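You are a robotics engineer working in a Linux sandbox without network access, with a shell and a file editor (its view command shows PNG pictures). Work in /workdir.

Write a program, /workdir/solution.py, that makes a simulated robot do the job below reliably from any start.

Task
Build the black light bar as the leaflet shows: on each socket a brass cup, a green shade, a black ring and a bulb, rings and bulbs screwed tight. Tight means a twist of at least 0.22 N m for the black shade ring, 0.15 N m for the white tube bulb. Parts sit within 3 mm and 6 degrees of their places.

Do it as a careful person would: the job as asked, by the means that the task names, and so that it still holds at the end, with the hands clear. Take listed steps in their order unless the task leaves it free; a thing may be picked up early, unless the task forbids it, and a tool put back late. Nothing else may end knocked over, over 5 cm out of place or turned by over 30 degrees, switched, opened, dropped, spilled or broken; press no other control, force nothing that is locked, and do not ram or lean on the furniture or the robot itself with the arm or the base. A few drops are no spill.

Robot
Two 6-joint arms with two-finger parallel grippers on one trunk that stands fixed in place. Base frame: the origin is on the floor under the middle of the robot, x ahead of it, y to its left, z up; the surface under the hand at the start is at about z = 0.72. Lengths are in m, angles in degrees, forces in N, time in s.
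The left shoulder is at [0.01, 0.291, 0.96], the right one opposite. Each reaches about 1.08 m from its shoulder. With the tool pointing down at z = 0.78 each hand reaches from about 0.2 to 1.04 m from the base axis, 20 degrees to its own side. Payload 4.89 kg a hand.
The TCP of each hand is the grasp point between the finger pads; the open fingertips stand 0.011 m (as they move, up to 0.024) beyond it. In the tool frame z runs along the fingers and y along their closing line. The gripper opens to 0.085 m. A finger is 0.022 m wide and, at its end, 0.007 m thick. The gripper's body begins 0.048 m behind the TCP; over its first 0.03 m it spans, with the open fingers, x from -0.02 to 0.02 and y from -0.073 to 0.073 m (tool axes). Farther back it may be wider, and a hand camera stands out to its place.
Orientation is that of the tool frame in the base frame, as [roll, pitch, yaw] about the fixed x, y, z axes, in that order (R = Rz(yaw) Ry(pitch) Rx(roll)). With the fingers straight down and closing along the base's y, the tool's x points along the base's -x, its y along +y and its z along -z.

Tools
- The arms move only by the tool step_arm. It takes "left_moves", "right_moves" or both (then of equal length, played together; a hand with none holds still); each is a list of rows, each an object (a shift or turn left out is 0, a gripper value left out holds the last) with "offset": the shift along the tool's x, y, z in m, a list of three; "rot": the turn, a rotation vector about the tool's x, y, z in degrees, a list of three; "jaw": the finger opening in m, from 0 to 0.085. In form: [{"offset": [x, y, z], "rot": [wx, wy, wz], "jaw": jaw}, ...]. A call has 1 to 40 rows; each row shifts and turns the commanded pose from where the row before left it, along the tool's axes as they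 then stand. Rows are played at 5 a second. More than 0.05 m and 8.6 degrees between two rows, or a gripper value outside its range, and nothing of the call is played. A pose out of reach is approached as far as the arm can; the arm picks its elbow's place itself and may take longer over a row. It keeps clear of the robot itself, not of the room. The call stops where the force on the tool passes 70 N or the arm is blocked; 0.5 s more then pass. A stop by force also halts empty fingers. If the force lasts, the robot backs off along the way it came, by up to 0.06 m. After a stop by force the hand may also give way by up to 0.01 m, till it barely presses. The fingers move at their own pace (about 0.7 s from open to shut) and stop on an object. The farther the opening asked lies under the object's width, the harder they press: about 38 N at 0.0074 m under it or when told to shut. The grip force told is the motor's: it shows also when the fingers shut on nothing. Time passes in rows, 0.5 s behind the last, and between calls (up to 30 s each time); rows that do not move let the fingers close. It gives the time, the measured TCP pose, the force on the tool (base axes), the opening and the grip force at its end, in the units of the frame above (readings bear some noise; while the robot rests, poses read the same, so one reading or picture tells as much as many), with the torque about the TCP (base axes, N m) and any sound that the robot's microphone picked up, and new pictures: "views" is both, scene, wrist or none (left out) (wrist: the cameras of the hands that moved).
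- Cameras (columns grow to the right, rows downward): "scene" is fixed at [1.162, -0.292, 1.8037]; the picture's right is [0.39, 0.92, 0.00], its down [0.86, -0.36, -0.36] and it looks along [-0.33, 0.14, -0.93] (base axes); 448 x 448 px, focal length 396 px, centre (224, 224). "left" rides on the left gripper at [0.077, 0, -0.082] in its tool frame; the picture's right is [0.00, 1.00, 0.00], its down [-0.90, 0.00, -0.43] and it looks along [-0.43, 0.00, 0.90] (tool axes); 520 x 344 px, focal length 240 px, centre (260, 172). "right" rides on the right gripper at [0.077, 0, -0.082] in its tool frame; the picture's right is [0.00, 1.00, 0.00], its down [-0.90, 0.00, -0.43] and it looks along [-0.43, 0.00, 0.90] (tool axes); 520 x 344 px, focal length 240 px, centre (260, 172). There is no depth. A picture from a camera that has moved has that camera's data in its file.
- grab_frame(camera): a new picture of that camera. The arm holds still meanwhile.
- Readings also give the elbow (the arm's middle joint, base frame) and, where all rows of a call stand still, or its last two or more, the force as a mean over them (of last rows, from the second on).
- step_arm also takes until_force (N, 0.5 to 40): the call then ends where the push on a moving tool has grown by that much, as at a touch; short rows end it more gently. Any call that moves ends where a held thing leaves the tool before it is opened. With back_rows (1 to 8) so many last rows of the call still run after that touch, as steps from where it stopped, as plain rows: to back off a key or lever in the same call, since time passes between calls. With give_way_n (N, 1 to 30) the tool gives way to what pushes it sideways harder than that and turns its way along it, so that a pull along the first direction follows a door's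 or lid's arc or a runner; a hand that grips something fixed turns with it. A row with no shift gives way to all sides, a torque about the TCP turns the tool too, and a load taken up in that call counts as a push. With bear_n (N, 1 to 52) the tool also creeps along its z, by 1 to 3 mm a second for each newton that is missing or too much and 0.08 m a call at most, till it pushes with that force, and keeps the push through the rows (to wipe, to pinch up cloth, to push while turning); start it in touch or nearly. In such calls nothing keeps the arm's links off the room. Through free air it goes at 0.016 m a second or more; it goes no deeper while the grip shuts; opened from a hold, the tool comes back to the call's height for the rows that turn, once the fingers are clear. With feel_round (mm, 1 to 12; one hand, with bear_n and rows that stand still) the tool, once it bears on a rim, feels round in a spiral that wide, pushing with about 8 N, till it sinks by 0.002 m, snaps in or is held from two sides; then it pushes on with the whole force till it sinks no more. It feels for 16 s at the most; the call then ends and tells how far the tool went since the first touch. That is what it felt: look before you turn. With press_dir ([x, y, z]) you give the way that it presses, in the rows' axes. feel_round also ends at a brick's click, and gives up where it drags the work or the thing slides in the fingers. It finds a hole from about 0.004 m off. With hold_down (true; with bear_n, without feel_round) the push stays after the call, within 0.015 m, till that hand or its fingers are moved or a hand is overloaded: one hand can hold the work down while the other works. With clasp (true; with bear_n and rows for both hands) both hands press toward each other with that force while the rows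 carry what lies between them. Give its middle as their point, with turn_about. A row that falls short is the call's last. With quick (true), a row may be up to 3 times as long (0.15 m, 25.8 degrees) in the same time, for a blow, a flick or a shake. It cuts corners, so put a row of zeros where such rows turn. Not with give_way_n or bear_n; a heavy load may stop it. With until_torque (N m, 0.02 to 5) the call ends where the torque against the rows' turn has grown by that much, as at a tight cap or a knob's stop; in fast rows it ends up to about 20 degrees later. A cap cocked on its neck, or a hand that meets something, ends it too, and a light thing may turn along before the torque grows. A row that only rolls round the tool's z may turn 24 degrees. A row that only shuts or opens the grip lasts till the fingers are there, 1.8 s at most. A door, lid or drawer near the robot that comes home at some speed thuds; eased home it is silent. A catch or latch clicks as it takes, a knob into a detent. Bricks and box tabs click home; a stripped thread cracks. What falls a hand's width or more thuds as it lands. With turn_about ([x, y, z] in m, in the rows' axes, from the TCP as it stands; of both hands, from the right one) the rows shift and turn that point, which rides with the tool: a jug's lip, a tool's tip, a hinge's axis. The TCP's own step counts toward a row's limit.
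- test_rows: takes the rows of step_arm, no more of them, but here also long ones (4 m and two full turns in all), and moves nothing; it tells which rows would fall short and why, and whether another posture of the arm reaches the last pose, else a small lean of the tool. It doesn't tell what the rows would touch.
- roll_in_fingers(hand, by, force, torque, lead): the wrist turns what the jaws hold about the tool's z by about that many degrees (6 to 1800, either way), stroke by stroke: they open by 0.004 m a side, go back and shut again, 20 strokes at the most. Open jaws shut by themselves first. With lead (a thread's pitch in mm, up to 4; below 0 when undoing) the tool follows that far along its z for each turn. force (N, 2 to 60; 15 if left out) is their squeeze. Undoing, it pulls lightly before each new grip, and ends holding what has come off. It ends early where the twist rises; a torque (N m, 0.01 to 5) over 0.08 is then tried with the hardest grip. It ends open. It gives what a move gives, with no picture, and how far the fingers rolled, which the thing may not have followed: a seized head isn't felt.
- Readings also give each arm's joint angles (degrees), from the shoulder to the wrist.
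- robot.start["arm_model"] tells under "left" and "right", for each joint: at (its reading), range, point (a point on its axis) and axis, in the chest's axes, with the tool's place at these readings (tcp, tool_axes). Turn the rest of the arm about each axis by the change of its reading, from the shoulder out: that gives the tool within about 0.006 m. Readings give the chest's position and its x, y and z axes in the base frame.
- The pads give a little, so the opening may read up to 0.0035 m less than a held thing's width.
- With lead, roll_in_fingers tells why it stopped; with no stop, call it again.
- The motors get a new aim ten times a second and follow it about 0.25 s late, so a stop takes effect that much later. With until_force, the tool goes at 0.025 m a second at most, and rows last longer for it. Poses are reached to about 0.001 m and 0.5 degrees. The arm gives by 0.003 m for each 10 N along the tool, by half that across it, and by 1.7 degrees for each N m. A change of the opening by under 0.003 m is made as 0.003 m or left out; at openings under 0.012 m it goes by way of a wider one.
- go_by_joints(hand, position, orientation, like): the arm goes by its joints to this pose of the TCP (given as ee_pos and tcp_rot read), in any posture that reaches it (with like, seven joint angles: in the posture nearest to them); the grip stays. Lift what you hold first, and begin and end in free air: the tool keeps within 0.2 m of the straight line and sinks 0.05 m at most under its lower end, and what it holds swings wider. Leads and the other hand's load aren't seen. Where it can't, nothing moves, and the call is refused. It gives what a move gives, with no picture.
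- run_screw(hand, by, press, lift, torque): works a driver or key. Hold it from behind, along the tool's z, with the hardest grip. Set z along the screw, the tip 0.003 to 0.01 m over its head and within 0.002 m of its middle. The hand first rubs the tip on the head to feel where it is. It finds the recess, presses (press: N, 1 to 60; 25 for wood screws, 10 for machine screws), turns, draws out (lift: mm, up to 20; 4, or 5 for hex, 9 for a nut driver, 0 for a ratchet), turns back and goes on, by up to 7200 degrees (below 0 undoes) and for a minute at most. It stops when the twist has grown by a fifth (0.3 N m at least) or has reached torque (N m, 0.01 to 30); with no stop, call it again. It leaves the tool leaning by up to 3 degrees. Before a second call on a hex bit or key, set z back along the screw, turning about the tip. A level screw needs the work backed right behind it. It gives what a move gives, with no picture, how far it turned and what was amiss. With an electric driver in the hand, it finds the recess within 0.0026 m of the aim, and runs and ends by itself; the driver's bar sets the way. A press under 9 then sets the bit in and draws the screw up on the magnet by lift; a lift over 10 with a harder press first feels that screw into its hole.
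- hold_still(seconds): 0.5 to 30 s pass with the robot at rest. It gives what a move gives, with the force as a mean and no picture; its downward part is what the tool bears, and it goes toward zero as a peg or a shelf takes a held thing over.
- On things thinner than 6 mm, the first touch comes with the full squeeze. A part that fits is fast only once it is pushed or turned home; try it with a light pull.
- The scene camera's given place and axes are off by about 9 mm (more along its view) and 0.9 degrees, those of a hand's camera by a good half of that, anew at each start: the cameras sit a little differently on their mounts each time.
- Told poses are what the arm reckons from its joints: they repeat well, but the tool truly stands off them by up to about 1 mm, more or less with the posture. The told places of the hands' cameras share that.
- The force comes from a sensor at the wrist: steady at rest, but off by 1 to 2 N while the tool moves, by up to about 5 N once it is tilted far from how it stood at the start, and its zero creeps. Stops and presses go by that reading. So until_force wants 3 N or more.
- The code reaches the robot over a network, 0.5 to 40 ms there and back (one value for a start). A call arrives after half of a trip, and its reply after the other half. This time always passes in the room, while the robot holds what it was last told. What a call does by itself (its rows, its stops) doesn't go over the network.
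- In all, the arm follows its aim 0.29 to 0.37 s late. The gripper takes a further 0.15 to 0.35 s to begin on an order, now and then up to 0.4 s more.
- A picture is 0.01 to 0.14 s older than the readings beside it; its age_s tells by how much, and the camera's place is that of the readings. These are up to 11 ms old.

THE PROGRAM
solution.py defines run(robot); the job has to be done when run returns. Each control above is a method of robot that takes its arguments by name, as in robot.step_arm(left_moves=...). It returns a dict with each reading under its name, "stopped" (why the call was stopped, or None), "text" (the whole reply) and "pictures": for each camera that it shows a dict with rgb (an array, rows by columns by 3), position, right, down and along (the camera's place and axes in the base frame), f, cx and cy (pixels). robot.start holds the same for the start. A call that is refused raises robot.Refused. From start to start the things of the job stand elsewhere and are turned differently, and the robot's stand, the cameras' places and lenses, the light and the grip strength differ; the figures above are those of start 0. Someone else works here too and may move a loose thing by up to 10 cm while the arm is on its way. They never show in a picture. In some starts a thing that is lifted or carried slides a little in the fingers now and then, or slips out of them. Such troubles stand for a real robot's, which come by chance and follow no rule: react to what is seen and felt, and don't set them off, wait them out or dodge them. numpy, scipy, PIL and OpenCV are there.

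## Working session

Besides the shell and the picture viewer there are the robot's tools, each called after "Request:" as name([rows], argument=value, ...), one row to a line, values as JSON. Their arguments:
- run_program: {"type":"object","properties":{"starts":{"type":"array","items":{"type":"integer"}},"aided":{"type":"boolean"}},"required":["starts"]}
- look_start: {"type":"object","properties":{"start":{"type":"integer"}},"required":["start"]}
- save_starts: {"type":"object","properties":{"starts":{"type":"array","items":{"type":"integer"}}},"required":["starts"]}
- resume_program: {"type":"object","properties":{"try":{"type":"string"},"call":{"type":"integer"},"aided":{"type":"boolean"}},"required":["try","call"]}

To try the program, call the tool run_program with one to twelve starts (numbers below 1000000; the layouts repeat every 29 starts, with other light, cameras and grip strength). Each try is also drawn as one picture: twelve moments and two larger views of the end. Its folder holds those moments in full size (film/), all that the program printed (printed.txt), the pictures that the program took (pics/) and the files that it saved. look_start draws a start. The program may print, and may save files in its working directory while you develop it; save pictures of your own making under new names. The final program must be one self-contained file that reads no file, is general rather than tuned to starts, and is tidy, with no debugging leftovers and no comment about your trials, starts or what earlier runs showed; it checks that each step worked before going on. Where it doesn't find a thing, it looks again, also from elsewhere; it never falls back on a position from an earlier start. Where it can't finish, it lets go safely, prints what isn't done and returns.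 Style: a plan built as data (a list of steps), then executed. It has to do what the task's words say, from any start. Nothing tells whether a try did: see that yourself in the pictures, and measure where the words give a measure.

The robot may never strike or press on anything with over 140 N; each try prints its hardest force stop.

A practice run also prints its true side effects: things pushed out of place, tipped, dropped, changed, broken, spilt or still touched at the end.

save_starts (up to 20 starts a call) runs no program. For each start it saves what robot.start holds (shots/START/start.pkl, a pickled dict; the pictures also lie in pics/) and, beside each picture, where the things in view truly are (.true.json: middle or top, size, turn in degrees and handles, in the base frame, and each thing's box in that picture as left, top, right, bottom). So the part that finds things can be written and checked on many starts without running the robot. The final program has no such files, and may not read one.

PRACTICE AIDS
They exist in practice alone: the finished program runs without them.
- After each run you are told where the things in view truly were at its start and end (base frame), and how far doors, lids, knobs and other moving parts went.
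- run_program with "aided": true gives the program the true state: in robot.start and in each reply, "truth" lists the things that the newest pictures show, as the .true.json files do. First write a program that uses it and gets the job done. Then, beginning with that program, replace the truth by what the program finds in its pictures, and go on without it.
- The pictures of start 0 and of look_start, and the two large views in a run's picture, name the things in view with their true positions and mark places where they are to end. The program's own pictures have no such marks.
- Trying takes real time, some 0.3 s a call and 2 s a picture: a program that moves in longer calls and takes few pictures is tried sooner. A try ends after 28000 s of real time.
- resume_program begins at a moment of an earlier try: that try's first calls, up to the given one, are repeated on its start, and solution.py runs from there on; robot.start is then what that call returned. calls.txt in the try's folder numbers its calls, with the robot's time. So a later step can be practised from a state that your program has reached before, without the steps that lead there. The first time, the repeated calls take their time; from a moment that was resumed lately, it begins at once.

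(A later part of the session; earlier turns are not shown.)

```bash
cd /workdir && cat src/c_plan.py
```

```text
# ------------------------------------------------------------------ grasp planning

class Part(NamedTuple):
    """How a part is held and where it ends. Heights are those of its foot over the table."""
    width: float        # across the grip
    set_down: float     # where it comes to rest when put on its socket
    home: float         # where it is when the job is done
    pitch: float = 0.0  # of its thread, in mm
    twist: float = 0.0  # that it is tightened with, in N m

    @property
    def thread(self):
        """The turn that takes it from where it is set down to where it is home."""
        return (self.set_down - self.home) / self.pitch * 360_000


PARTS = {
    "cup": Part(0.054, 0.025, 0.025),
    "shade": Part(0.005, 0.051, 0.051),
    "ring": Part(0.0545, 0.063, 0.054, 3.0, 0.42),
    "bulb": Part(0.045, 0.0625, 0.0525, 3.6, 0.32),
}
SCREWING = {"ring": 0.0075, "bulb": 0.054}   # the fingertips' height over the part's foot
BULB_BASE = 0.026                            # the width of a bulb's screw base
GRIP_SLACK = 0.0038                          # how far the opening may differ from the width of what it holds
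SEAT_SLACK = 0.005                           # how far a height that is seen or felt may be off
STROKE_START = -60                           # the wrist's roll where screwing begins
STAGING = 2.5                                # what a stop on the table is reckoned to cost
HOVER = 0.085
SPINS = turn(Z, np.arange(0, 360, 6.0))


class Grasp(NamedTuple):
    """The tool's pose in a part's frame, the width that it holds, its opening on the way, and its cost."""
    pose: np.ndarray
    width: float
    opening: float
    cost: float

    @property
    def sets(self):
        """Whether a part that is held so can be set on a socket."""
        return self.pose[2, 2] < -0.4 and self.width != BULB_BASE


def grip_pose(width, pitch, height, depth, side=0.0):
    """The tool, pitched about its closing line, with its fingertips this far past a point of the part."""
    return shift((0, side, height)) @ turn(Y, 180 + pitch) @ shift((depth - finger_tip(width)) * Z)


def grasps(kind, pose):
    """The ways to hold a part that rests in this pose, best first, each good at any spin about its axis."""
    part, upright, found = PARTS[kind], pose[2, 2] > 0.8, []

    def add(cost, *grip, width=part.width):
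        held = grip_pose(width, *grip)
        found.append(Grasp(held, width, width + 0.0155, cost))
        if kind != "shade":
            found.append(Grasp(held, width, width + 0.008, cost + 0.6))

    if kind == "shade":
        for pitch, side in product((0, -12, 12, -24, 24), (0.061, -0.061)):
            add(abs(pitch) / 20, pitch, 0.037, 0.009, side)
    elif upright and kind == "bulb":
        for pitch in (36, -36, 43, -43, 50, -50, 57):       # steep enough to lay it down with
            add((abs(pitch) - 36) / 50, pitch, 0.072, 0.011)
    elif upright:
        for pitch in range(-42, 43, 7):
            lean, depth = np.radians(abs(pitch)), 0.0075 if abs(pitch) > 25 else 0.014 if kind == "cup" else 0.009
            tips = 0.0052 if kind == "cup" else 0.0032
            add((pitch / 25) ** 2 + abs(pitch) / 50, pitch, tips + depth * np.cos(lean) + 0.011 * np.sin(lean), depth)
    else:
        pitches = (36, 43, 50, 57, 64, 72, 81, 90, 102, 114, 124, 133, 142)
        for pitch, sign, depth in product(pitches, (1, -1), (0.011, 0.0045)):
            cost = 0.3 * (sign < 0) + 0.8 * (depth < 0.01)
            if kind == "bulb":
                add(cost, sign * pitch, 0.068, depth)
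                add(cost + 0.3, sign * pitch, 0.056, depth)
                add(cost + 2.0, sign * pitch, 0.013, depth, width=BULB_BASE)
            else:
                add(cost, sign * pitch, KINDS[kind].middle, depth)
    return sorted(found, key=lambda grasp: grasp.cost)


def way_out(tools):
    """The steepest way up that keeps a part between the fingers."""
    closing = tools[..., :3, 1]
    return unit(Z - closing * closing[..., 2:])


def table_tracks(tools):
    """Tool poses on the way between a part on the table and the hover over it."""
    return np.stack([shift(way_out(tools) * rise) @ tools for rise in (0, 0.02, 0.045, HOVER)], 1)


def socket_tracks(kind, tools):
    """Tool poses on the way between a part set down on its socket and the hover over it."""
    top = SOCKET_TOP - PARTS[kind].set_down + 0.015
    return np.stack([shift(rise * Z) @ tools for rise in (0, top / 2, top)], 1)


def release_opening(kind):
    return PARTS[kind].width + 0.009


class Move(NamedTuple):
    """One carry: who takes what how, and where the tool is at the pick and at the set-down."""
    cost: float
    arm: Arm
    thing: Thing
    grasp: Grasp
    pick: np.ndarray
    drop: np.ndarray
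    socket: int = None


def cheapest(moves):
    return min((move for move in moves if move and np.isfinite(move.cost)), key=lambda move: move.cost, default=None)


class Planner:
    """Chooses carries and screwing postures that are in reach and clear of everything."""

    def __init__(self, room):
        self.room = room

    def picks(self, arm, poses, grasp, without):
        """For each pose of a part on the table: the cost of taking it with this grasp, and the tool's pose."""
        tools = poses[:, None] @ SPINS @ grasp.pose
        cost = np.where((tools[..., 2, 2] < -0.5) & (np.abs(tools[..., 2, 1]) < 0.62), 5 * tools[..., 2, 1] ** 2, np.inf)
        able = np.isfinite(cost)
        cost[able] += self.room.strain(arm, table_tracks(tools[able]), hand_balls(grasp.opening), without)
        best = np.arange(len(poses)), cost.argmin(1)
        return cost[best] + grasp.cost, tools[best]

    def pick(self, arm, thing, grasp):
        cost, tools = self.picks(arm, thing.pose[None], grasp, (thing,))
        return cost[0], tools[0]

    def set_on(self, arm, thing, hold, socket, like=None):
        """The cost and the tool's pose for setting a part on a socket, the tool being at hold in the part's frame."""
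        tools = self.room.seat(socket, PARTS[thing.kind].set_down) @ SPINS @ hold
        cost = self.room.strain(arm, socket_tracks(thing.kind, tools), hand_balls(release_opening(thing.kind)), (thing,))
        if like is not None:
            cost += np.array([gap(like, tool)[1] for tool in tools]) / 60
        return cost.min(), tools[cost.argmin()]

    def best_socket(self, arm, thing, hold, sockets):
        """Of these sockets the easiest, the tool's pose there, and the mean cost of all; None if none is in reach."""
        options = [(*self.set_on(arm, thing, hold, socket), socket) for socket in sockets]
        cost, drop, socket = min(options, key=lambda option: option[0], default=(np.inf, None, None))
        if np.isfinite(cost):
            return socket, drop, max(cost, np.mean([min(option[0], 2 * STAGING) for option in options]))
        return None

    def direct(self, thing, sockets):
        """The best single carry of a part to one of these sockets, with a grasp that suits the others too; or None."""
        best = None
        for grasp in grasps(thing.kind, thing.pose):
            if best and grasp.cost > best.cost:
                break
            for arm in self.room.arms if grasp.sets else ():
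                taking, pick = self.pick(arm, thing, grasp)
                goal = np.isfinite(taking) and self.best_socket(arm, thing, grasp.pose, sockets)
                if goal:
                    socket, drop, setting = goal
                    best = cheapest([best, Move(taking + setting, arm, thing, grasp, pick, drop, socket)])
        return best

    def free_rests(self, thing, count=40):
        """Poses in which a part could rest on open places of the table."""
        spots, others = self.room.spots, self.room.without(thing) + self.room.bounds
        room = np.min([other.distance(spots + (TABLE + 0.015) * Z) for other in others], axis=0)
        chosen = []
        for index in np.argsort(-room):
            if room[index] > KINDS[thing.kind].size + 0.01 and len(chosen) < count:
                if all(np.linalg.norm(spots[index] - spot) > 0.055 for spot in chosen):
                    chosen.append(spots[index])
        return (shift(np.reshape(chosen, (-1, 1, 3))) @ usual_rests(thing.kind)).reshape(-1, 4, 4)

    def onward(self, thing, rests, sockets):
        """What it would cost to bring a part from each of these resting poses to one of the sockets."""
        cost = np.full(len(rests), np.inf)
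        for arm in self.room.arms if len(rests) else ():
            ways = [(self.best_socket(arm, thing, grasp.pose, sockets), grasp) for grasp in grasps(thing.kind, rests[0])
                    if grasp.sets and grasp.cost < 0.7]
            ways = [(goal[2], grasp) for goal, grasp in ways if goal]
            for setting, grasp in sorted(ways, key=lambda way: way[0] + way[1].cost)[:4]:
                cost = np.minimum(cost, setting + self.picks(arm, rests, grasp, (thing,))[0])
        return cost

    def aside(self, thing, sockets=(), later=None):
        """The best carry of a part to another place on the table, from where it can later go to one of the sockets."""
        rests, moves = self.free_rests(thing), []
        extra = np.linalg.norm(rests[:, :3, 3] - thing.middle, axis=1)
        if sockets:
            extra += (later or self).onward(thing, rests, sockets)
        best = np.argsort(extra)[:min(np.isfinite(extra).sum(), 150)]
        for arm in self.room.arms if len(best) else ():
            ways = [(*self.pick(arm, thing, grasp), grasp) for grasp in grasps(thing.kind, thing.pose)]
            for taking, pick, grasp in sorted(ways, key=lambda way: way[0])[:8]:
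                if np.isfinite(taking):
                    cost, drops = self.picks(arm, rests[best], grasp, (thing,))
                    cost += extra[best] - grasp.cost
                    moves.append(Move(STAGING + taking + cost.min(), arm, thing, grasp, pick, drops[cost.argmin()]))
        return cheapest(moves)

    def shared_out(self, parts, sockets):
        """Share the parts out among the sockets at the least cost: each with its socket and its carry, if it has one."""
        moves = {(part, socket): self.direct(part, [socket]) for part in parts for socket in sockets}
        cost = {key: min(move.cost, 2 * STAGING) if move else 2 * STAGING for key, move in moves.items()}
        order = min(permutations(sockets, len(parts)), key=lambda order: sum(cost[key] for key in zip(parts, order)))
        return [(part, [socket], moves[part, socket]) for part, socket in zip(parts, order)]

    def next_move(self, kind):
        """The next carry that brings a part of this kind nearer to a socket. One that sits wrongly comes first."""
        room = self.room
        parts = [part for part in room.loose(kind) if part.socket is not None][:1] or room.loose(kind)
        if not parts:
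            raise Trouble(f"a {kind} is missing")
        if kind == "bulb":      # which socket's thread takes a bulb shows only when it is set in
            options = [(part, room.open_to(part), self.direct(part, room.open_to(part))) for part in parts]
        else:
            options = self.shared_out(parts, room.open_to(parts[0]))
        for part, sockets, move in sorted(options, key=lambda option: option[2].cost if option[2] else np.inf):
            if not move or move.cost > STAGING + 1:
                move = cheapest([move, self.aside(part, sockets)])
            if move:
                return move
        move = cheapest(self.aside(other) for other in room.on_table()
                        if any(0 < np.linalg.norm(other.middle - part.middle) < 0.12 for part in parts))
        if not move:
            raise Trouble(f"no {kind} can be reached")
        return move

    def early_move(self):
        """A carry that takes a part from where the shades, once they are on, would bar the way to it; or None."""
        room = copy(self.room)
        room.things = [thing for thing in room.things if thing.kind != "shade"]
        room.things += [Thing("shade", room.seat(socket, PARTS["shade"].home)) for socket in range(len(SOCKETS))]
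        later, parts = Planner(room), room.loose("ring") + room.loose("bulb")
        for part in parts:
            cost = np.inf
            for grasp, arm in product(grasps(part.kind, part.pose), room.arms):
                if cost > STAGING:
                    cost = min(cost, later.picks(arm, part.pose[None], grasp, parts)[0][0] - grasp.cost / 2)
            move = self.aside(part, [1], later) if cost > STAGING else None
            if move and move.cost < cost + 2 * STAGING:
                return move
        return None

    def over_socket(self, thing, arms):
        """The arm and the tool's pose for screwing a part: along its axis, or leaning a little to gain reach."""
        part, height, options = PARTS[thing.kind], thing.pose[2, 3] - self.room.bar.pose[2, 3], []
        for arm in arms:
            hand = hand_balls(part.width + 0.008)
            tool = self.room.seat(thing.socket, height) @ grip_pose(part.width, 0, SCREWING[thing.kind], 0)
            outward = unit((tool[:3, 3] - arm.base) * (1, 1, 0))
            for lean in (0, 1.5, 3, 4.5, 6):
                tools = about(tool[:3, 3], turn(np.cross(outward, Z), lean)) @ tool @ SPINS
                tracks = np.stack([shift(rise * Z) @ tools for rise in (part.home - height, 0, 0.035)], 1)
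                joints = arm.joints(tracks)
                if arm.in_range(joints).all(-1).any():
                    roll = joints[:, 0, 5]
                    cost = self.room.strain(arm, tracks[np.abs(roll) < 130], hand, (thing,)).max()
                    options.append((cost + lean / 2, arm, tools[np.abs(roll - STROKE_START).argmin()]))
        cost, arm, tool = min(options, key=lambda option: option[0], default=(np.inf, None, None))
        if not np.isfinite(cost):
            raise Trouble(f"the {thing.kind} on socket {thing.socket + 1} can't be reached from above")
        return arm, tool

    def kept(self, move, before):
        """The same carry for a part that has turned out to be a little off its former pose, or None if it won't do."""
        thing, hand = move.thing, hand_balls(move.grasp.opening)
        pick = thing.pose @ np.linalg.inv(before) @ move.pick
        strain = self.room.strain(move.arm, table_tracks(pick[None]), hand, (thing,))[0]
        return move._replace(pick=pick) if strain < move.cost + 0.5 else None

    def set_down(self, arm, thing, grasp):
        """The tool's pose for laying a held part on the table, near to where it is now."""
        rests = self.free_rests(thing)
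        cost, tools = self.picks(arm, rests, grasp, (thing,))
        cost += 3 * np.linalg.norm(rests[:, :3, 3] - thing.middle, axis=1)
        if not np.isfinite(cost).any():
            raise Trouble(f"there is no place to put the {thing.kind} down")
        return tools[cost.argmin()]

    def viewpoints(self, hand, target, distance):
        """Tool poses, well clear of everything, from which a hand's camera looks at a point; and their costs."""
        leans = np.array([turn(Y, 180 + pitch) @ turn(X, roll) for pitch in (-20, 0, 20, 40) for roll in (-20, 0, 20)])
        tools = (SPINS[::3, None] @ leans).reshape(-1, 4, 4)
        tools = shift(target - tools[:, :3, :3] @ place(hand.camera, distance * Z)) @ tools
        tools = tools[(tools @ hand.camera)[:, 2, 2] < -0.72]
        cost = self.room.strain(hand.arm, tools[:, None], hand.balls())
        tools, cost = tools[np.isfinite(cost)], cost[np.isfinite(cost)]
        roomy = self.room.clearance(hand.arm, hand.arm.joints(tools), hand.balls()) > 0.029
        return tools[roomy], cost[roomy]

    def vantage(self, hands, target, distance=0.3, unlike=None):
        """The hand and the tool's pose for an easy slanting view of a point, unlike a given view if need be; or None."""
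        views = []
        for hand in hands:
            for tool, cost in zip(*self.viewpoints(hand, target, distance)):
                sight = (tool @ hand.camera)[:3, 2]
                cost += abs(angle(sight, -Z) - 25) / 40 - (angle(sight, target - unlike.eye) / 40 if unlike else 0)
                views.append((cost, hand, tool))
        return min(views, key=lambda view: view[0])[1:] if views else None

    def calibration_views(self, hand):
        """Tool poses that show the sockets from near and far, and from directions as different as may be."""
        tops = np.array([self.room.seat(socket, SOCKET_TOP + 0.003)[:3, 3] for socket in range(len(SOCKETS))])
        chosen = []
        for socket, distance in ((0, 0.2), (2, 0.2), (1, 0.2), (0, 0.32), (2, 0.32), (1, 0.32), (1, 0.26)):
            tools, cost = self.viewpoints(hand, tops[socket], distance)
            hidden = np.array([(~hand.sight(tool).shows(tops, self.room.all("leaflet"))).sum() for tool in tools])
            novelty = np.array([min([gap(other, tool)[1] for other in chosen] + [90]) for tool in tools])
            if (hidden < 2).any():
                chosen.append(tools[np.where(hidden < 2, np.sqrt(novelty) - cost - hidden, -np.inf).argmax()])
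        return sorted(chosen, key=lambda tool: hand.arm.joints(tool)[5])

    def socket_view(self, hand, hover, socket):
        """A pose near the hover from which the camera sees the socket past the part in the hand."""
        rim = place(self.room.seat(socket, SOCKET_TOP), 0.019 * spokes(np.arange(12) * np.pi / 6))
        offsets = np.array([away * way + up * Z for away in (0.03, 0.06, 0.09) for up in (0.01, 0.04, 0.07)
                            for way in spokes(np.arange(8) * np.pi / 4)])
        tools = shift(offsets) @ hover
        joints = hand.arm.joints(tools)
        able = hand.arm.in_range(joints)
        able[able] = self.room.clearance(hand.arm, joints[able], hand.balls(), (hand.held,)) > 0.008
        others = [thing for thing in self.room.things if thing is not hand.held and thing.kind != "bar"]

        def merit(index):
            held = Thing(hand.held.kind, tools[index] @ np.linalg.inv(hand.hold))
            return hand.sight(tools[index]).shows(rim, others + [held], 0.002).mean() - 2 * np.linalg.norm(offsets[index])

        return tools[max(np.flatnonzero(able), key=merit)] if able.any() else hover
```

```bash
cd /workdir && cat src/d_vision.py src/e_hand.py
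```

```text
# -------------------------------------------------------------------------- vision

# Agreements between a thing and a picture: worth a closer look, there, well fitted, and beyond doubt.
LIKELY, SEEN, GOOD, SURE = 0.36, 0.48, 0.62, 0.74


@dataclass(eq=False)
class Mount:
    """How a camera truly sits, in the frame in which it is told to sit."""
    pose: np.ndarray

    @property
    def middle(self):
        return np.zeros(3)


class Match(NamedTuple):
    """Edge points of a thing, in its own frame, and the lines in a picture on which they were seen."""
    view: "View"
    thing: Thing
    points: np.ndarray
    pixels: np.ndarray
    normals: np.ndarray
    weights: np.ndarray

    def misses(self):
        return ((self.view.pixels(place(self.thing.pose, self.points)) - self.pixels) * self.normals).sum(1)


class View:
    """A picture, the camera that took it, and balls round the parts of the robot that may be in the way."""

    def __init__(self, picture, mount, shields):
        self.told = frame(np.stack([picture[name] for name in ("right", "down", "along")], 1), picture["position"])
        self.mount, self.shields = mount, shields
        self.focal, self.centre = picture["f"], np.array([picture["cx"], picture["cy"]]) - 0.5
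        self.rgb = cv2.GaussianBlur(np.asarray(picture["rgb"], np.float32), (0, 0), 0.6)

    @property
    def pose(self):
        return self.told @ self.mount.pose

    @property
    def eye(self):
        return self.pose[:3, 3]

    def pixels(self, points):
        seen = local(self.pose, points)
        return seen[..., :2] / np.maximum(seen[..., 2:], 1e-3) * self.focal + self.centre

    def scale(self, point):
        """Pixels to the metre at a point."""
        return self.focal / max(local(self.pose, point)[2], 0.03)

    def sample(self, image, pixels):
        return cv2.remap(image, pixels.astype(np.float32), None, cv2.INTER_LINEAR, borderMode=cv2.BORDER_REPLICATE)

    def frames(self, pixels):
        return ((pixels > 2) & (pixels < np.array(self.rgb.shape[1::-1]) - 3)).all(-1)

    def shows(self, points, things, margin=-0.0004):
        """Which points are in the picture and hidden neither by the robot nor by one of the things."""
        free = self.frames(self.pixels(points))
        away = np.linalg.norm(points - self.eye, axis=1)
        rays = (points - self.eye) / away[:, None]
        for centres, radii, solid in [(*self.shields, None)] + [(t.middle[None], KINDS[t.kind].size, t) for t in things]:
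            along = rays @ (centres - self.eye).T
            beside = ((centres - self.eye) ** 2).sum(1) - along ** 2
            if solid is None:
                free &= ~((beside < (radii + margin) ** 2) & (along > 0) & (along < away[:, None])).any(1)
                continue
            crossing = np.flatnonzero(free & (beside[:, 0] < (radii + margin) ** 2) & (along[:, 0] - radii < away))
            depths = np.minimum(along[crossing] + np.linspace(-radii, radii, 90), away[crossing, None] - 0.002)
            free[crossing] = solid.distance(self.eye + depths[..., None] * rays[crossing, None]).min(1) > margin
        return free

    def edges(self, thing, things):
        edges = thing.edges(self.eye)
        return edges.only(self.shows(edges.points, {thing, *things}))

    def match(self, thing, things, reach):
        """Seek each visible edge point of a thing this many pixels to either side of where it should be."""
        points, runs, outs, cues = self.edges(thing, things)
        if not len(points):
            return Match(self, thing, points, np.zeros((0, 2)), np.zeros((0, 2)), np.zeros(0))
        pixels = self.pixels(points)
        normals = unit(self.pixels(points + 1e-4 * runs) - pixels)[:, ::-1] * (1, -1)
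        normals *= np.sign(((self.pixels(points + 1e-4 * outs) - pixels) * normals).sum(1))[:, None]
        offsets = np.arange(-reach - 1.5, reach + 1.6, 0.5)
        across = pixels[:, None] + offsets[:, None] * normals[:, None]
        profile = sum(self.sample(self.rgb, across + side * normals[:, None, ::-1] * (1, -1)) for side in (-1, 0, 1)) / 3
        step = (profile[:, :-4] - profile[:, 4:]) / (profile.mean((1, 2), keepdims=True) + 12)
        step = np.where(cues.any(1)[:, None], np.einsum("nmc,nc->nm", step, cues), np.abs(step).mean(2))
        before, here, after, offsets = step[:, :-2], step[:, 1:-1], step[:, 2:], offsets[3:-3]
        peaks = np.where((here >= before) & (here > after), here, 0)
        best = np.arange(len(points)), (np.tanh(peaks / 0.4) * np.exp(-(offsets / reach) ** 2 / 2)).argmax(1)
        fine = (before - after)[best] / np.minimum(4 * (before + after - 2 * here)[best], -1e-6)
        found = pixels + (offsets[best[1]] + np.clip(fine, -0.25, 0.25))[:, None] * normals
        weights = np.clip((peaks[best] - 0.03) / 0.12, 0, 1)
        return Match(self, thing, local(thing.pose, points), found, normals, weights)

    def agreement(self, thing, things, least=0.25):
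        """The share of a thing's visible edges that the picture bears out; lower where less than the least share shows."""
        if thing.dim:
            return float(self.likeness(thing, things, np.zeros((1, 3)))[0])
        match = self.match(thing, things, 2)
        slack = max(0.8, 0.0009 * self.scale(thing.middle))
        borne = np.minimum(2 * match.weights, 1) * np.exp(-(match.misses() / slack) ** 2 / 2)
        return float(borne.sum() / max(len(borne), least * len(thing.edges(self.eye).points)))

    def shading(self, thing):
        """Points on and around a black thing, and how dark each is, as a log, for three amounts of gloss on its top."""
        size, ahead = KINDS[thing.kind].size, unit(thing.middle - self.eye)
        disc = patch((0, 0), 1.5 * size, size / 8)
        disc = disc[np.linalg.norm(disc, axis=1) < 1.5 * size]
        rays = unit(place(shift(thing.middle) @ swing(Z, ahead), disc) - self.eye)
        depths = np.linalg.norm(thing.middle - self.eye) + np.linspace(-size, size, 60)
        along = self.eye + depths[:, None] * rays[:, None]
        inside = thing.distance(along) < 0.0003
        hit, surface = inside.any(1), along[np.arange(len(rays)), inside.argmax(1)]
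        lit = hit & (thing.distance(surface + 0.002 * Z) > 0.0007)
        ground = self.eye + rays * (TABLE - self.eye[2]) / np.minimum(rays[:, 2:], -0.1)
        beside = np.maximum(np.linalg.norm((ground - thing.middle)[:, :2], axis=1) - 0.8 * size, 0)
        shade = np.where(hit, 1.5, 0.75 * np.exp(-beside / 0.008))
        return np.where(hit[:, None], surface, ground), np.where(lit[:, None], (0.1, 0.35, 0.7), shade[:, None])

    def likeness(self, thing, things, offsets, thin=1):
        """How much the picture is like the shading of a black thing that is shifted by each of the offsets, from 0 to 1."""
        points, tones = (column[::thin] for column in self.shading(thing))
        if things:
            shown = self.shows(points, [other for other in things if other is not thing], 0.006)
            if shown.mean() < 0.4:
                return np.zeros(len(offsets))
            points, tones = points[shown], tones[shown]
        pixels = self.pixels(points + offsets[:, None])
        logs = np.log(self.sample(self.rgb, pixels) + 8)
        slopes = np.linalg.qr(np.c_[np.ones(len(tones)), pixels[0]])[0]
        light, shades = (rows - rows @ slopes @ slopes.T for rows in (logs.mean(2), tones.T))
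        contrast = -light @ shades.T / (shades ** 2).sum(1)
        explained = ((unit(light) @ unit(shades).T) ** 2 * np.clip(contrast / 0.5, 0, 1)).max(1)
        warmth = (logs[..., 0] - logs[..., 2])[:, tones[:, -1] > 0.4].mean(1)
        return explained * np.clip((0.3 - warmth) / 0.15, 0, 1) * self.frames(pixels).mean(1)

    def search(self, kind, rests, spots, count):
        """The poses, each a resting pose shifted to one of the spots, at which a thing's edges stand out most."""
        sort = KINDS[kind]
        spots = spots[self.frames(self.pixels(spots + place(rests[0], sort.middle * Z)))]
        if not len(spots):
            return []
        span = np.linalg.norm(self.eye - (spots.mean(0) + TABLE * Z))
        logs = np.log(cv2.GaussianBlur(self.rgb, (0, 0), max(0.3, 0.3 * sort.grid * self.focal / span)) + 12)
        tiles = np.unique(np.floor((spots - spots.min(0)) / (0.2 * span)), axis=0, return_inverse=True)[1].ravel()
        scores = np.zeros((len(spots), len(rests)))
        for tile, (index, rest) in product(range(tiles.max() + 1), enumerate(rests)):
            group = spots[tiles == tile]
            thing = Thing(kind, shift(group.mean(0)) @ rest)
            if thing.dim:
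                scores[tiles == tile, index] = self.likeness(thing, [], group - group.mean(0), thin=3)
                continue
            edges = thing.edges(self.eye)
            edges = edges.only(np.linspace(0, len(edges.points) - 1, 48).astype(int))
            inner, outer = (self.pixels(edges.points + side * sort.grid * edges.outs + (group - group.mean(0))[:, None])
                            for side in (-0.8, 0.8))
            step = self.sample(logs, inner) - self.sample(logs, outer)
            step = np.where(edges.cues.any(1), np.einsum("snc,nc->sn", step, edges.cues), np.abs(step.sum(2)) / 5)
            scores[tiles == tile, index] = (np.tanh(step / 0.2) * self.frames(outer)).mean(1)
        poses, best = [], scores.max(1)
        while len(poses) < count and best.max() > 0.1:
            spot = best.argmax()
            poses.append(shift(spots[spot]) @ rests[scores[spot].argmax()])
            best[np.linalg.norm(spots - spots[spot], axis=1) < 0.5 * sort.size] = 0
        return poses


class Freedom(NamedTuple):
    """How far something may be off: along and about three axes, in metres and degrees."""
    shifts: tuple
    turns: tuple
    axes: np.ndarray = np.eye(3)


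ON_TABLE = Freedom((0.02, 0.02, 0.0001), (0.03, 0.03, 15))
ROUGHLY = Freedom((0.02, 0.02, 0.02), (0.03, 0.03, 15))
NEARLY_FIXED = Freedom((0.004, 0.004, 0.0001), (0.03, 0.03, 0.3))
IN_BLOCK = Freedom((0.003, 0.003, 0.0001), (1, 1, 0.1))
ON_SOCKET = Freedom((0.002, 0.002, 0.01), (4, 4, 0.1))
ANYHOW = Freedom((0.01, 0.01, 0.01), (15, 15, 15))
HAND_CAMERA = Freedom((0.006, 0.006, 0.006), (0.6, 0.6, 0.6))
SCENE_CAMERA = Freedom((0.01, 0.01, 0.02), (1.0, 1.0, 1.0))


class Fit:
    """Moves things and camera mounts, within their freedom, until they agree with the edges in pictures."""

    def __init__(self, freedoms):
        self.freedoms = freedoms
        self.slots = {body: slice(6 * index, 6 * index + 6) for index, body in enumerate(freedoms)}
        self.starts = {body: (body.pose, body.middle) for body in freedoms}
        self.spread = np.concatenate([np.r_[f.shifts, np.radians(f.turns)] for f in freedoms.values()])
        self.state = np.zeros(len(self.spread))

    def slopes(self, match):
        """How the misses of a match change with the state."""
        view, thing = match.view, match.thing
        points = place(thing.pose, match.points)
        seen = local(view.pose, points)
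        pull = np.c_[match.normals, -(match.normals * seen[:, :2]).sum(1) / seen[:, 2]] * view.focal / seen[:, 2:]
        slopes = np.zeros((len(points), len(self.state)))
        for body, arms, pulls in ((view.mount, seen, -pull), (thing, points - thing.middle, pull @ view.pose[:3, :3].T)):
            if body in self.slots:
                axes = self.freedoms[body].axes
                slopes[:, self.slots[body]] = np.c_[pulls @ axes, np.cross(arms, pulls) @ axes]
        return slopes * self.spread

    def solve(self, matches, slack):
        """Settle on these matches; one that misses by much more than slack pixels counts for little."""
        for _ in range(4):
            stiffness, load = np.eye(len(self.state)), -self.state
            for match in matches:
                misses, slopes = match.misses(), self.slopes(match)
                weighted = slopes.T * match.weights / (1 + (misses / slack) ** 2)
                stiffness, load = stiffness + weighted @ slopes, load - weighted @ misses
            self.state = self.state + np.linalg.solve(stiffness, load)
            for body, (pose, middle) in self.starts.items():
                offset, spin = (self.state * self.spread)[self.slots[body]].reshape(2, 3) @ self.freedoms[body].axes.T
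                body.pose = shift(offset) @ about(middle, frame(Rotation.from_rotvec(spin).as_matrix())) @ pose

    def run(self, pairs, things, reach):
        """Match and solve in turn on pairs of a view and a thing, from this reach in metres down to a pixel or two."""
        for share in (1.0, 0.6, 0.3, 0.15, 0.0):
            reaches = [max(2.0, np.ceil(share * reach * view.scale(thing.middle))) for view, thing in pairs]
            matches = [view.match(thing, things, pixels) for (view, thing), pixels in zip(pairs, reaches)]
            self.solve(matches, max(reaches) / 4)


def snap(view, thing, others, freedom, reach):
    """Move a thing to where a view shows it, if that is within reach."""
    if thing.dim:
        for step in (reach / 2, reach / 6, reach / 18):
            offsets = patch((0, 0), 2 * step, step)
            likeness = view.likeness(thing, others, offsets)
            thing.pose = shift(offsets[likeness.argmax()] * (likeness.max() > 0)) @ thing.pose
    if not thing.dim or thing.axis[2] < 0.8 or view.scale(thing.middle) > 600:
        Fit({thing: freedom}).run([(view, thing)], others, reach / 3 if thing.dim else reach)


def locate(view, thing, others, freedom, motions, least=0.25, enough=GOOD, toll=0):
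    """Fit a thing from where it should be and, till it fits well enough, from after each of these motions.

    Returns the best agreement, less a toll for each metre moved, and its pose; the thing itself stays as it is."""
    best = 0.0, thing.pose
    for motion in [np.eye(4), *motions]:
        if best[0] < enough:
            trial = Thing(thing.kind, motion @ thing.pose)
            snap(view, trial, others, freedom, 0.004)
            merit = view.agreement(trial, others, least) - toll * gap(thing.pose, trial.pose)[0]
            best = max(best, (merit, trial.pose), key=lambda pair: pair[0])
    return best


def nudges(*distances):
    """Level shifts to all sides by each of these distances."""
    return shift([way * distance for distance in distances
                  for way in spokes(np.linspace(0, 2 * np.pi, round(distance / 0.001), endpoint=False))])


def patch(centre, half, step):
    """A square grid of spots on the floor plan."""
    axes = [np.arange(middle - reach, middle + reach + 1e-9, step) for middle, reach in zip(centre[:2], np.broadcast_to(half, 2))]
    return np.stack(np.meshgrid(*axes, [0.0]), -1).reshape(-1, 3)


def overlaps(thing, others):
    if thing.kind not in PARTS:
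        return any(other.distance(thing.middle) < 0.01 for other in others)
    centres, radii = thing.balls()
    if thing.kind == "bulb" and thing.axis[2] > 0.8:
        others = [other for other in others if other.kind != "block"]
    return any((other.distance(centres) - 0.3 * radii).min() < 0 or
               np.linalg.norm(other.middle - thing.middle) < 0.02 for other in others)


def candidates(view, kind, rests, spots, known, count):
    """Things of a kind that a view may show on these spots, each with its agreement, the likeliest first."""
    found = []
    for pose in view.search(kind, rests, spots, count):
        thing = Thing(kind, pose)
        snap(view, thing, known, ROUGHLY if kind == "leaflet" else ON_TABLE, 1.5 * KINDS[kind].grid)
        if not overlaps(thing, known):
            found.append((view.agreement(thing, known, 0.6), thing))
    return sorted(found, key=lambda pair: -pair[0])


# --------------------------------------------------------------------------- motion

class Rig:
    """The robot's controls and its latest readings."""

    def __init__(self, robot):
        self.robot, self.readings = robot, dict(robot.start)

    def call(self, control, **arguments):
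        try:
            reply = getattr(self.robot, control)(**arguments)
        except self.robot.Refused as refusal:
            raise Trouble(f"{control} was refused: {refusal}") from None
        self.readings.update(reply)
        return reply


def eased(length, stride):
    """Shares of a way at which to put rows so that the hand gathers and loses speed gently."""
    times = np.linspace(0, 1, int(1.5 * length / stride + 2.5 * min(length / stride, 1)) + 2)[1:]
    return times ** 2 * (3 - 2 * times)


def between(start, end, shares):
    spin = Rotation.from_matrix(start[:3, :3].T @ end[:3, :3]).as_rotvec()
    axes = start[:3, :3] @ Rotation.from_rotvec(np.outer(shares, spin)).as_matrix()
    return frame(axes, start[:3, 3] + np.outer(shares, end[:3, 3] - start[:3, 3]))


class Hand:
    """One arm and its gripper: where they are, what they hold, and their moves."""

    STILL = {"offset": [0.0, 0.0, 0.0]}
    TURN_AS_LENGTH = 0.0055   # a degree of turn counts as this much way when rows are spaced

    def __init__(self, rig, room, arm):
        self.rig, self.room, self.arm, self.side = rig, room, arm, arm.side
        self.mount = Mount(np.eye(4))
        self.view = self.camera = None                  # the last view, and the camera's pose in the tool frame
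        self.held = self.hold = self.grasp = None       # a part, the tool's pose in its frame, and the grasp

    def reading(self, name):
        return np.array(self.rig.readings[f"{self.side}_{name}"], float)

    @property
    def pose(self):
        return frame(Rotation.from_euler("xyz", self.reading("tcp_rot"), degrees=True).as_matrix(), self.reading("ee_pos"))

    @property
    def joints(self):
        return self.arm.joints(self.pose)

    @property
    def opening(self):
        return min(float(self.reading("opening")), 0.085)

    def balls(self):
        """Balls round the hand and what it holds, in the tool frame."""
        balls = hand_balls(self.opening)
        if self.held:
            centres, radii = Thing(self.held.kind, np.linalg.inv(self.hold)).balls()
            balls = np.r_[balls, np.c_[centres, radii, np.zeros_like(radii)]]
        return balls

    def play(self, rows, **options):
        """Play rows; returns the last reply, whose stop, if any, is the caller's to judge."""
        for first in range(0, len(rows), 40):
            reply = self.rig.call("step_arm", **{f"{self.side}_moves": rows[first:first + 40]}, **options)
            if reply["stopped"]:
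                break
        if self.held:
            self.held.pose = self.pose @ np.linalg.inv(self.hold)
            if "left the tool" in (reply["stopped"] or "") or abs(self.opening - self.grasp.width) > GRIP_SLACK:
                lost, self.held = self.held, None
                raise Trouble(f"the {lost.kind} slipped out of the {self.side} hand")
        return reply

    def follow(self, poses, **options):
        steps = np.linalg.inv(np.r_[self.pose[None], poses[:-1]]) @ poses
        spins = Rotation.from_matrix(steps[:, :3, :3]).as_rotvec(degrees=True)
        reply = self.play([{"offset": step[:3, 3].tolist(), "rot": spin.tolist()} for step, spin in zip(steps, spins)], **options)
        if reply["stopped"] and not options:
            raise Trouble(f"the {self.side} arm stopped: {reply['stopped']}")
        return reply

    def line(self, goal, stride=0.015):
        """Go straight to a pose through free air."""
        length, turned = gap(self.pose, goal)
        self.follow(between(self.pose, goal, eased(length + turned * self.TURN_AS_LENGTH, stride)))

    def feel(self, goal, force):
        """Go slowly and straight toward a pose; returns whether something was touched on the way."""
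        count = int(gap(self.pose, goal)[0] / 0.003) + 1
        return bool(self.follow(between(self.pose, goal, np.arange(1, count + 1) / count), until_force=force)["stopped"])

    def sweep(self, way):
        """Go through joint postures, coming to rest at each."""
        for start, end in zip(way, way[1:]):
            shares = np.linspace(0, 1, 25)
            tools = self.arm.tool(start + shares[:, None] * (end - start))
            gone = np.r_[0, np.cumsum([max(length, turned * self.TURN_AS_LENGTH) for length, turned in map(gap, tools, tools[1:])])]
            if gone[-1] > 1e-4:
                shares = np.interp(eased(gone[-1], 0.028 if self.held else 0.04) * gone[-1], gone, shares)
                self.follow(self.arm.tool(start + shares[:, None] * (end - start)))

    def travel(self, goal):
        """Go to a pose by a way that is clear of everything."""
        try:
            self.sweep(self.room.route(self.arm, self.joints, self.arm.joints(goal), self.balls(), (self.held,)))
            length, turned = gap(self.pose, goal)
            if length > 0.01 or turned > 3:
                raise Trouble(f"the {self.side} arm fell short by {length * 1000:.0f} mm and {turned:.0f} degrees")
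        except Trouble:
            self.room.hitches.append(goal)
            raise

    def reach_down(self, goal, thing):
        """Lower the open fingers round a part, ready to stop at a touch."""
        if self.feel(goal, 7):
            if gap(self.pose, goal)[0] > 0.003:
                self.room.hitches.append(goal)
                raise Trouble(f"the hand met something on the way down to the {thing.kind}")
            self.line(shift(0.001 * way_out(goal)) @ self.pose)

    def park(self):
        if np.abs(self.joints - Arm.PARKED).max() > 2:
            self.travel(self.arm.tool(Arm.PARKED))

    def set_jaw(self, opening):
        if abs(opening - self.opening) > 0.001:
            self.play([{"jaw": float(np.clip(opening, 0, 0.085))}] + [self.STILL] * 4)

    def grip(self, thing, grasp, pick):
        """Shut the fingers firmly on a part and make sure that it is between them."""
        self.set_jaw(grasp.width - 0.014)
        if abs(self.opening - grasp.width) > GRIP_SLACK:
            found = self.opening
            self.set_jaw(grasp.opening)
            raise Trouble(f"the fingers found {found * 1000:.0f} mm where the {thing.kind} should be")
        off_centre = local(self.pose, pick[:3, 3])[1]
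        thing.pose = shift(-off_centre * self.pose[:3, 1]) @ thing.pose
        self.held, self.hold, self.grasp = thing, np.linalg.inv(thing.pose) @ self.pose, grasp

    def release(self, opening):
        self.held = None
        self.set_jaw(opening)

    def shields(self, tool):
        balls = hand_balls(self.opening)
        balls = balls[balls[:, 0] < 0.04]
        return place(tool, balls[:, :3]), balls[:, 3] + 0.0015

    def look(self):
        picture = self.play([self.STILL] * 2, views="wrist")["pictures"][self.side]
        self.view = View(picture, self.mount, self.shields(self.pose))
        self.camera = np.linalg.inv(self.pose) @ self.view.told
        return self.view

    def sight(self, tool):
        """The geometry of the view that the camera would have with the tool at this pose."""
        view = copy(self.view)
        view.told, view.shields = tool @ self.camera, self.shields(tool)
        return view

    def back_off(self):
        """Rise from wherever the fingers are to where they are over everything on the table."""
        poses = shift(np.arange(0.005, 0.17, 0.005)[:, None] * way_out(self.pose)) @ self.pose
        poses = poses[(poses[:, 2, 3] < TABLE + 0.2) & np.logical_and.accumulate(self.arm.in_range(self.arm.joints(poses)))]
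        if len(poses):
            self.line(poses[-1], 0.008)


def make_way(hands, worker):
    """Only one arm is over the table at a time."""
    for hand in hands:
        if hand is not worker:
            hand.park()
```

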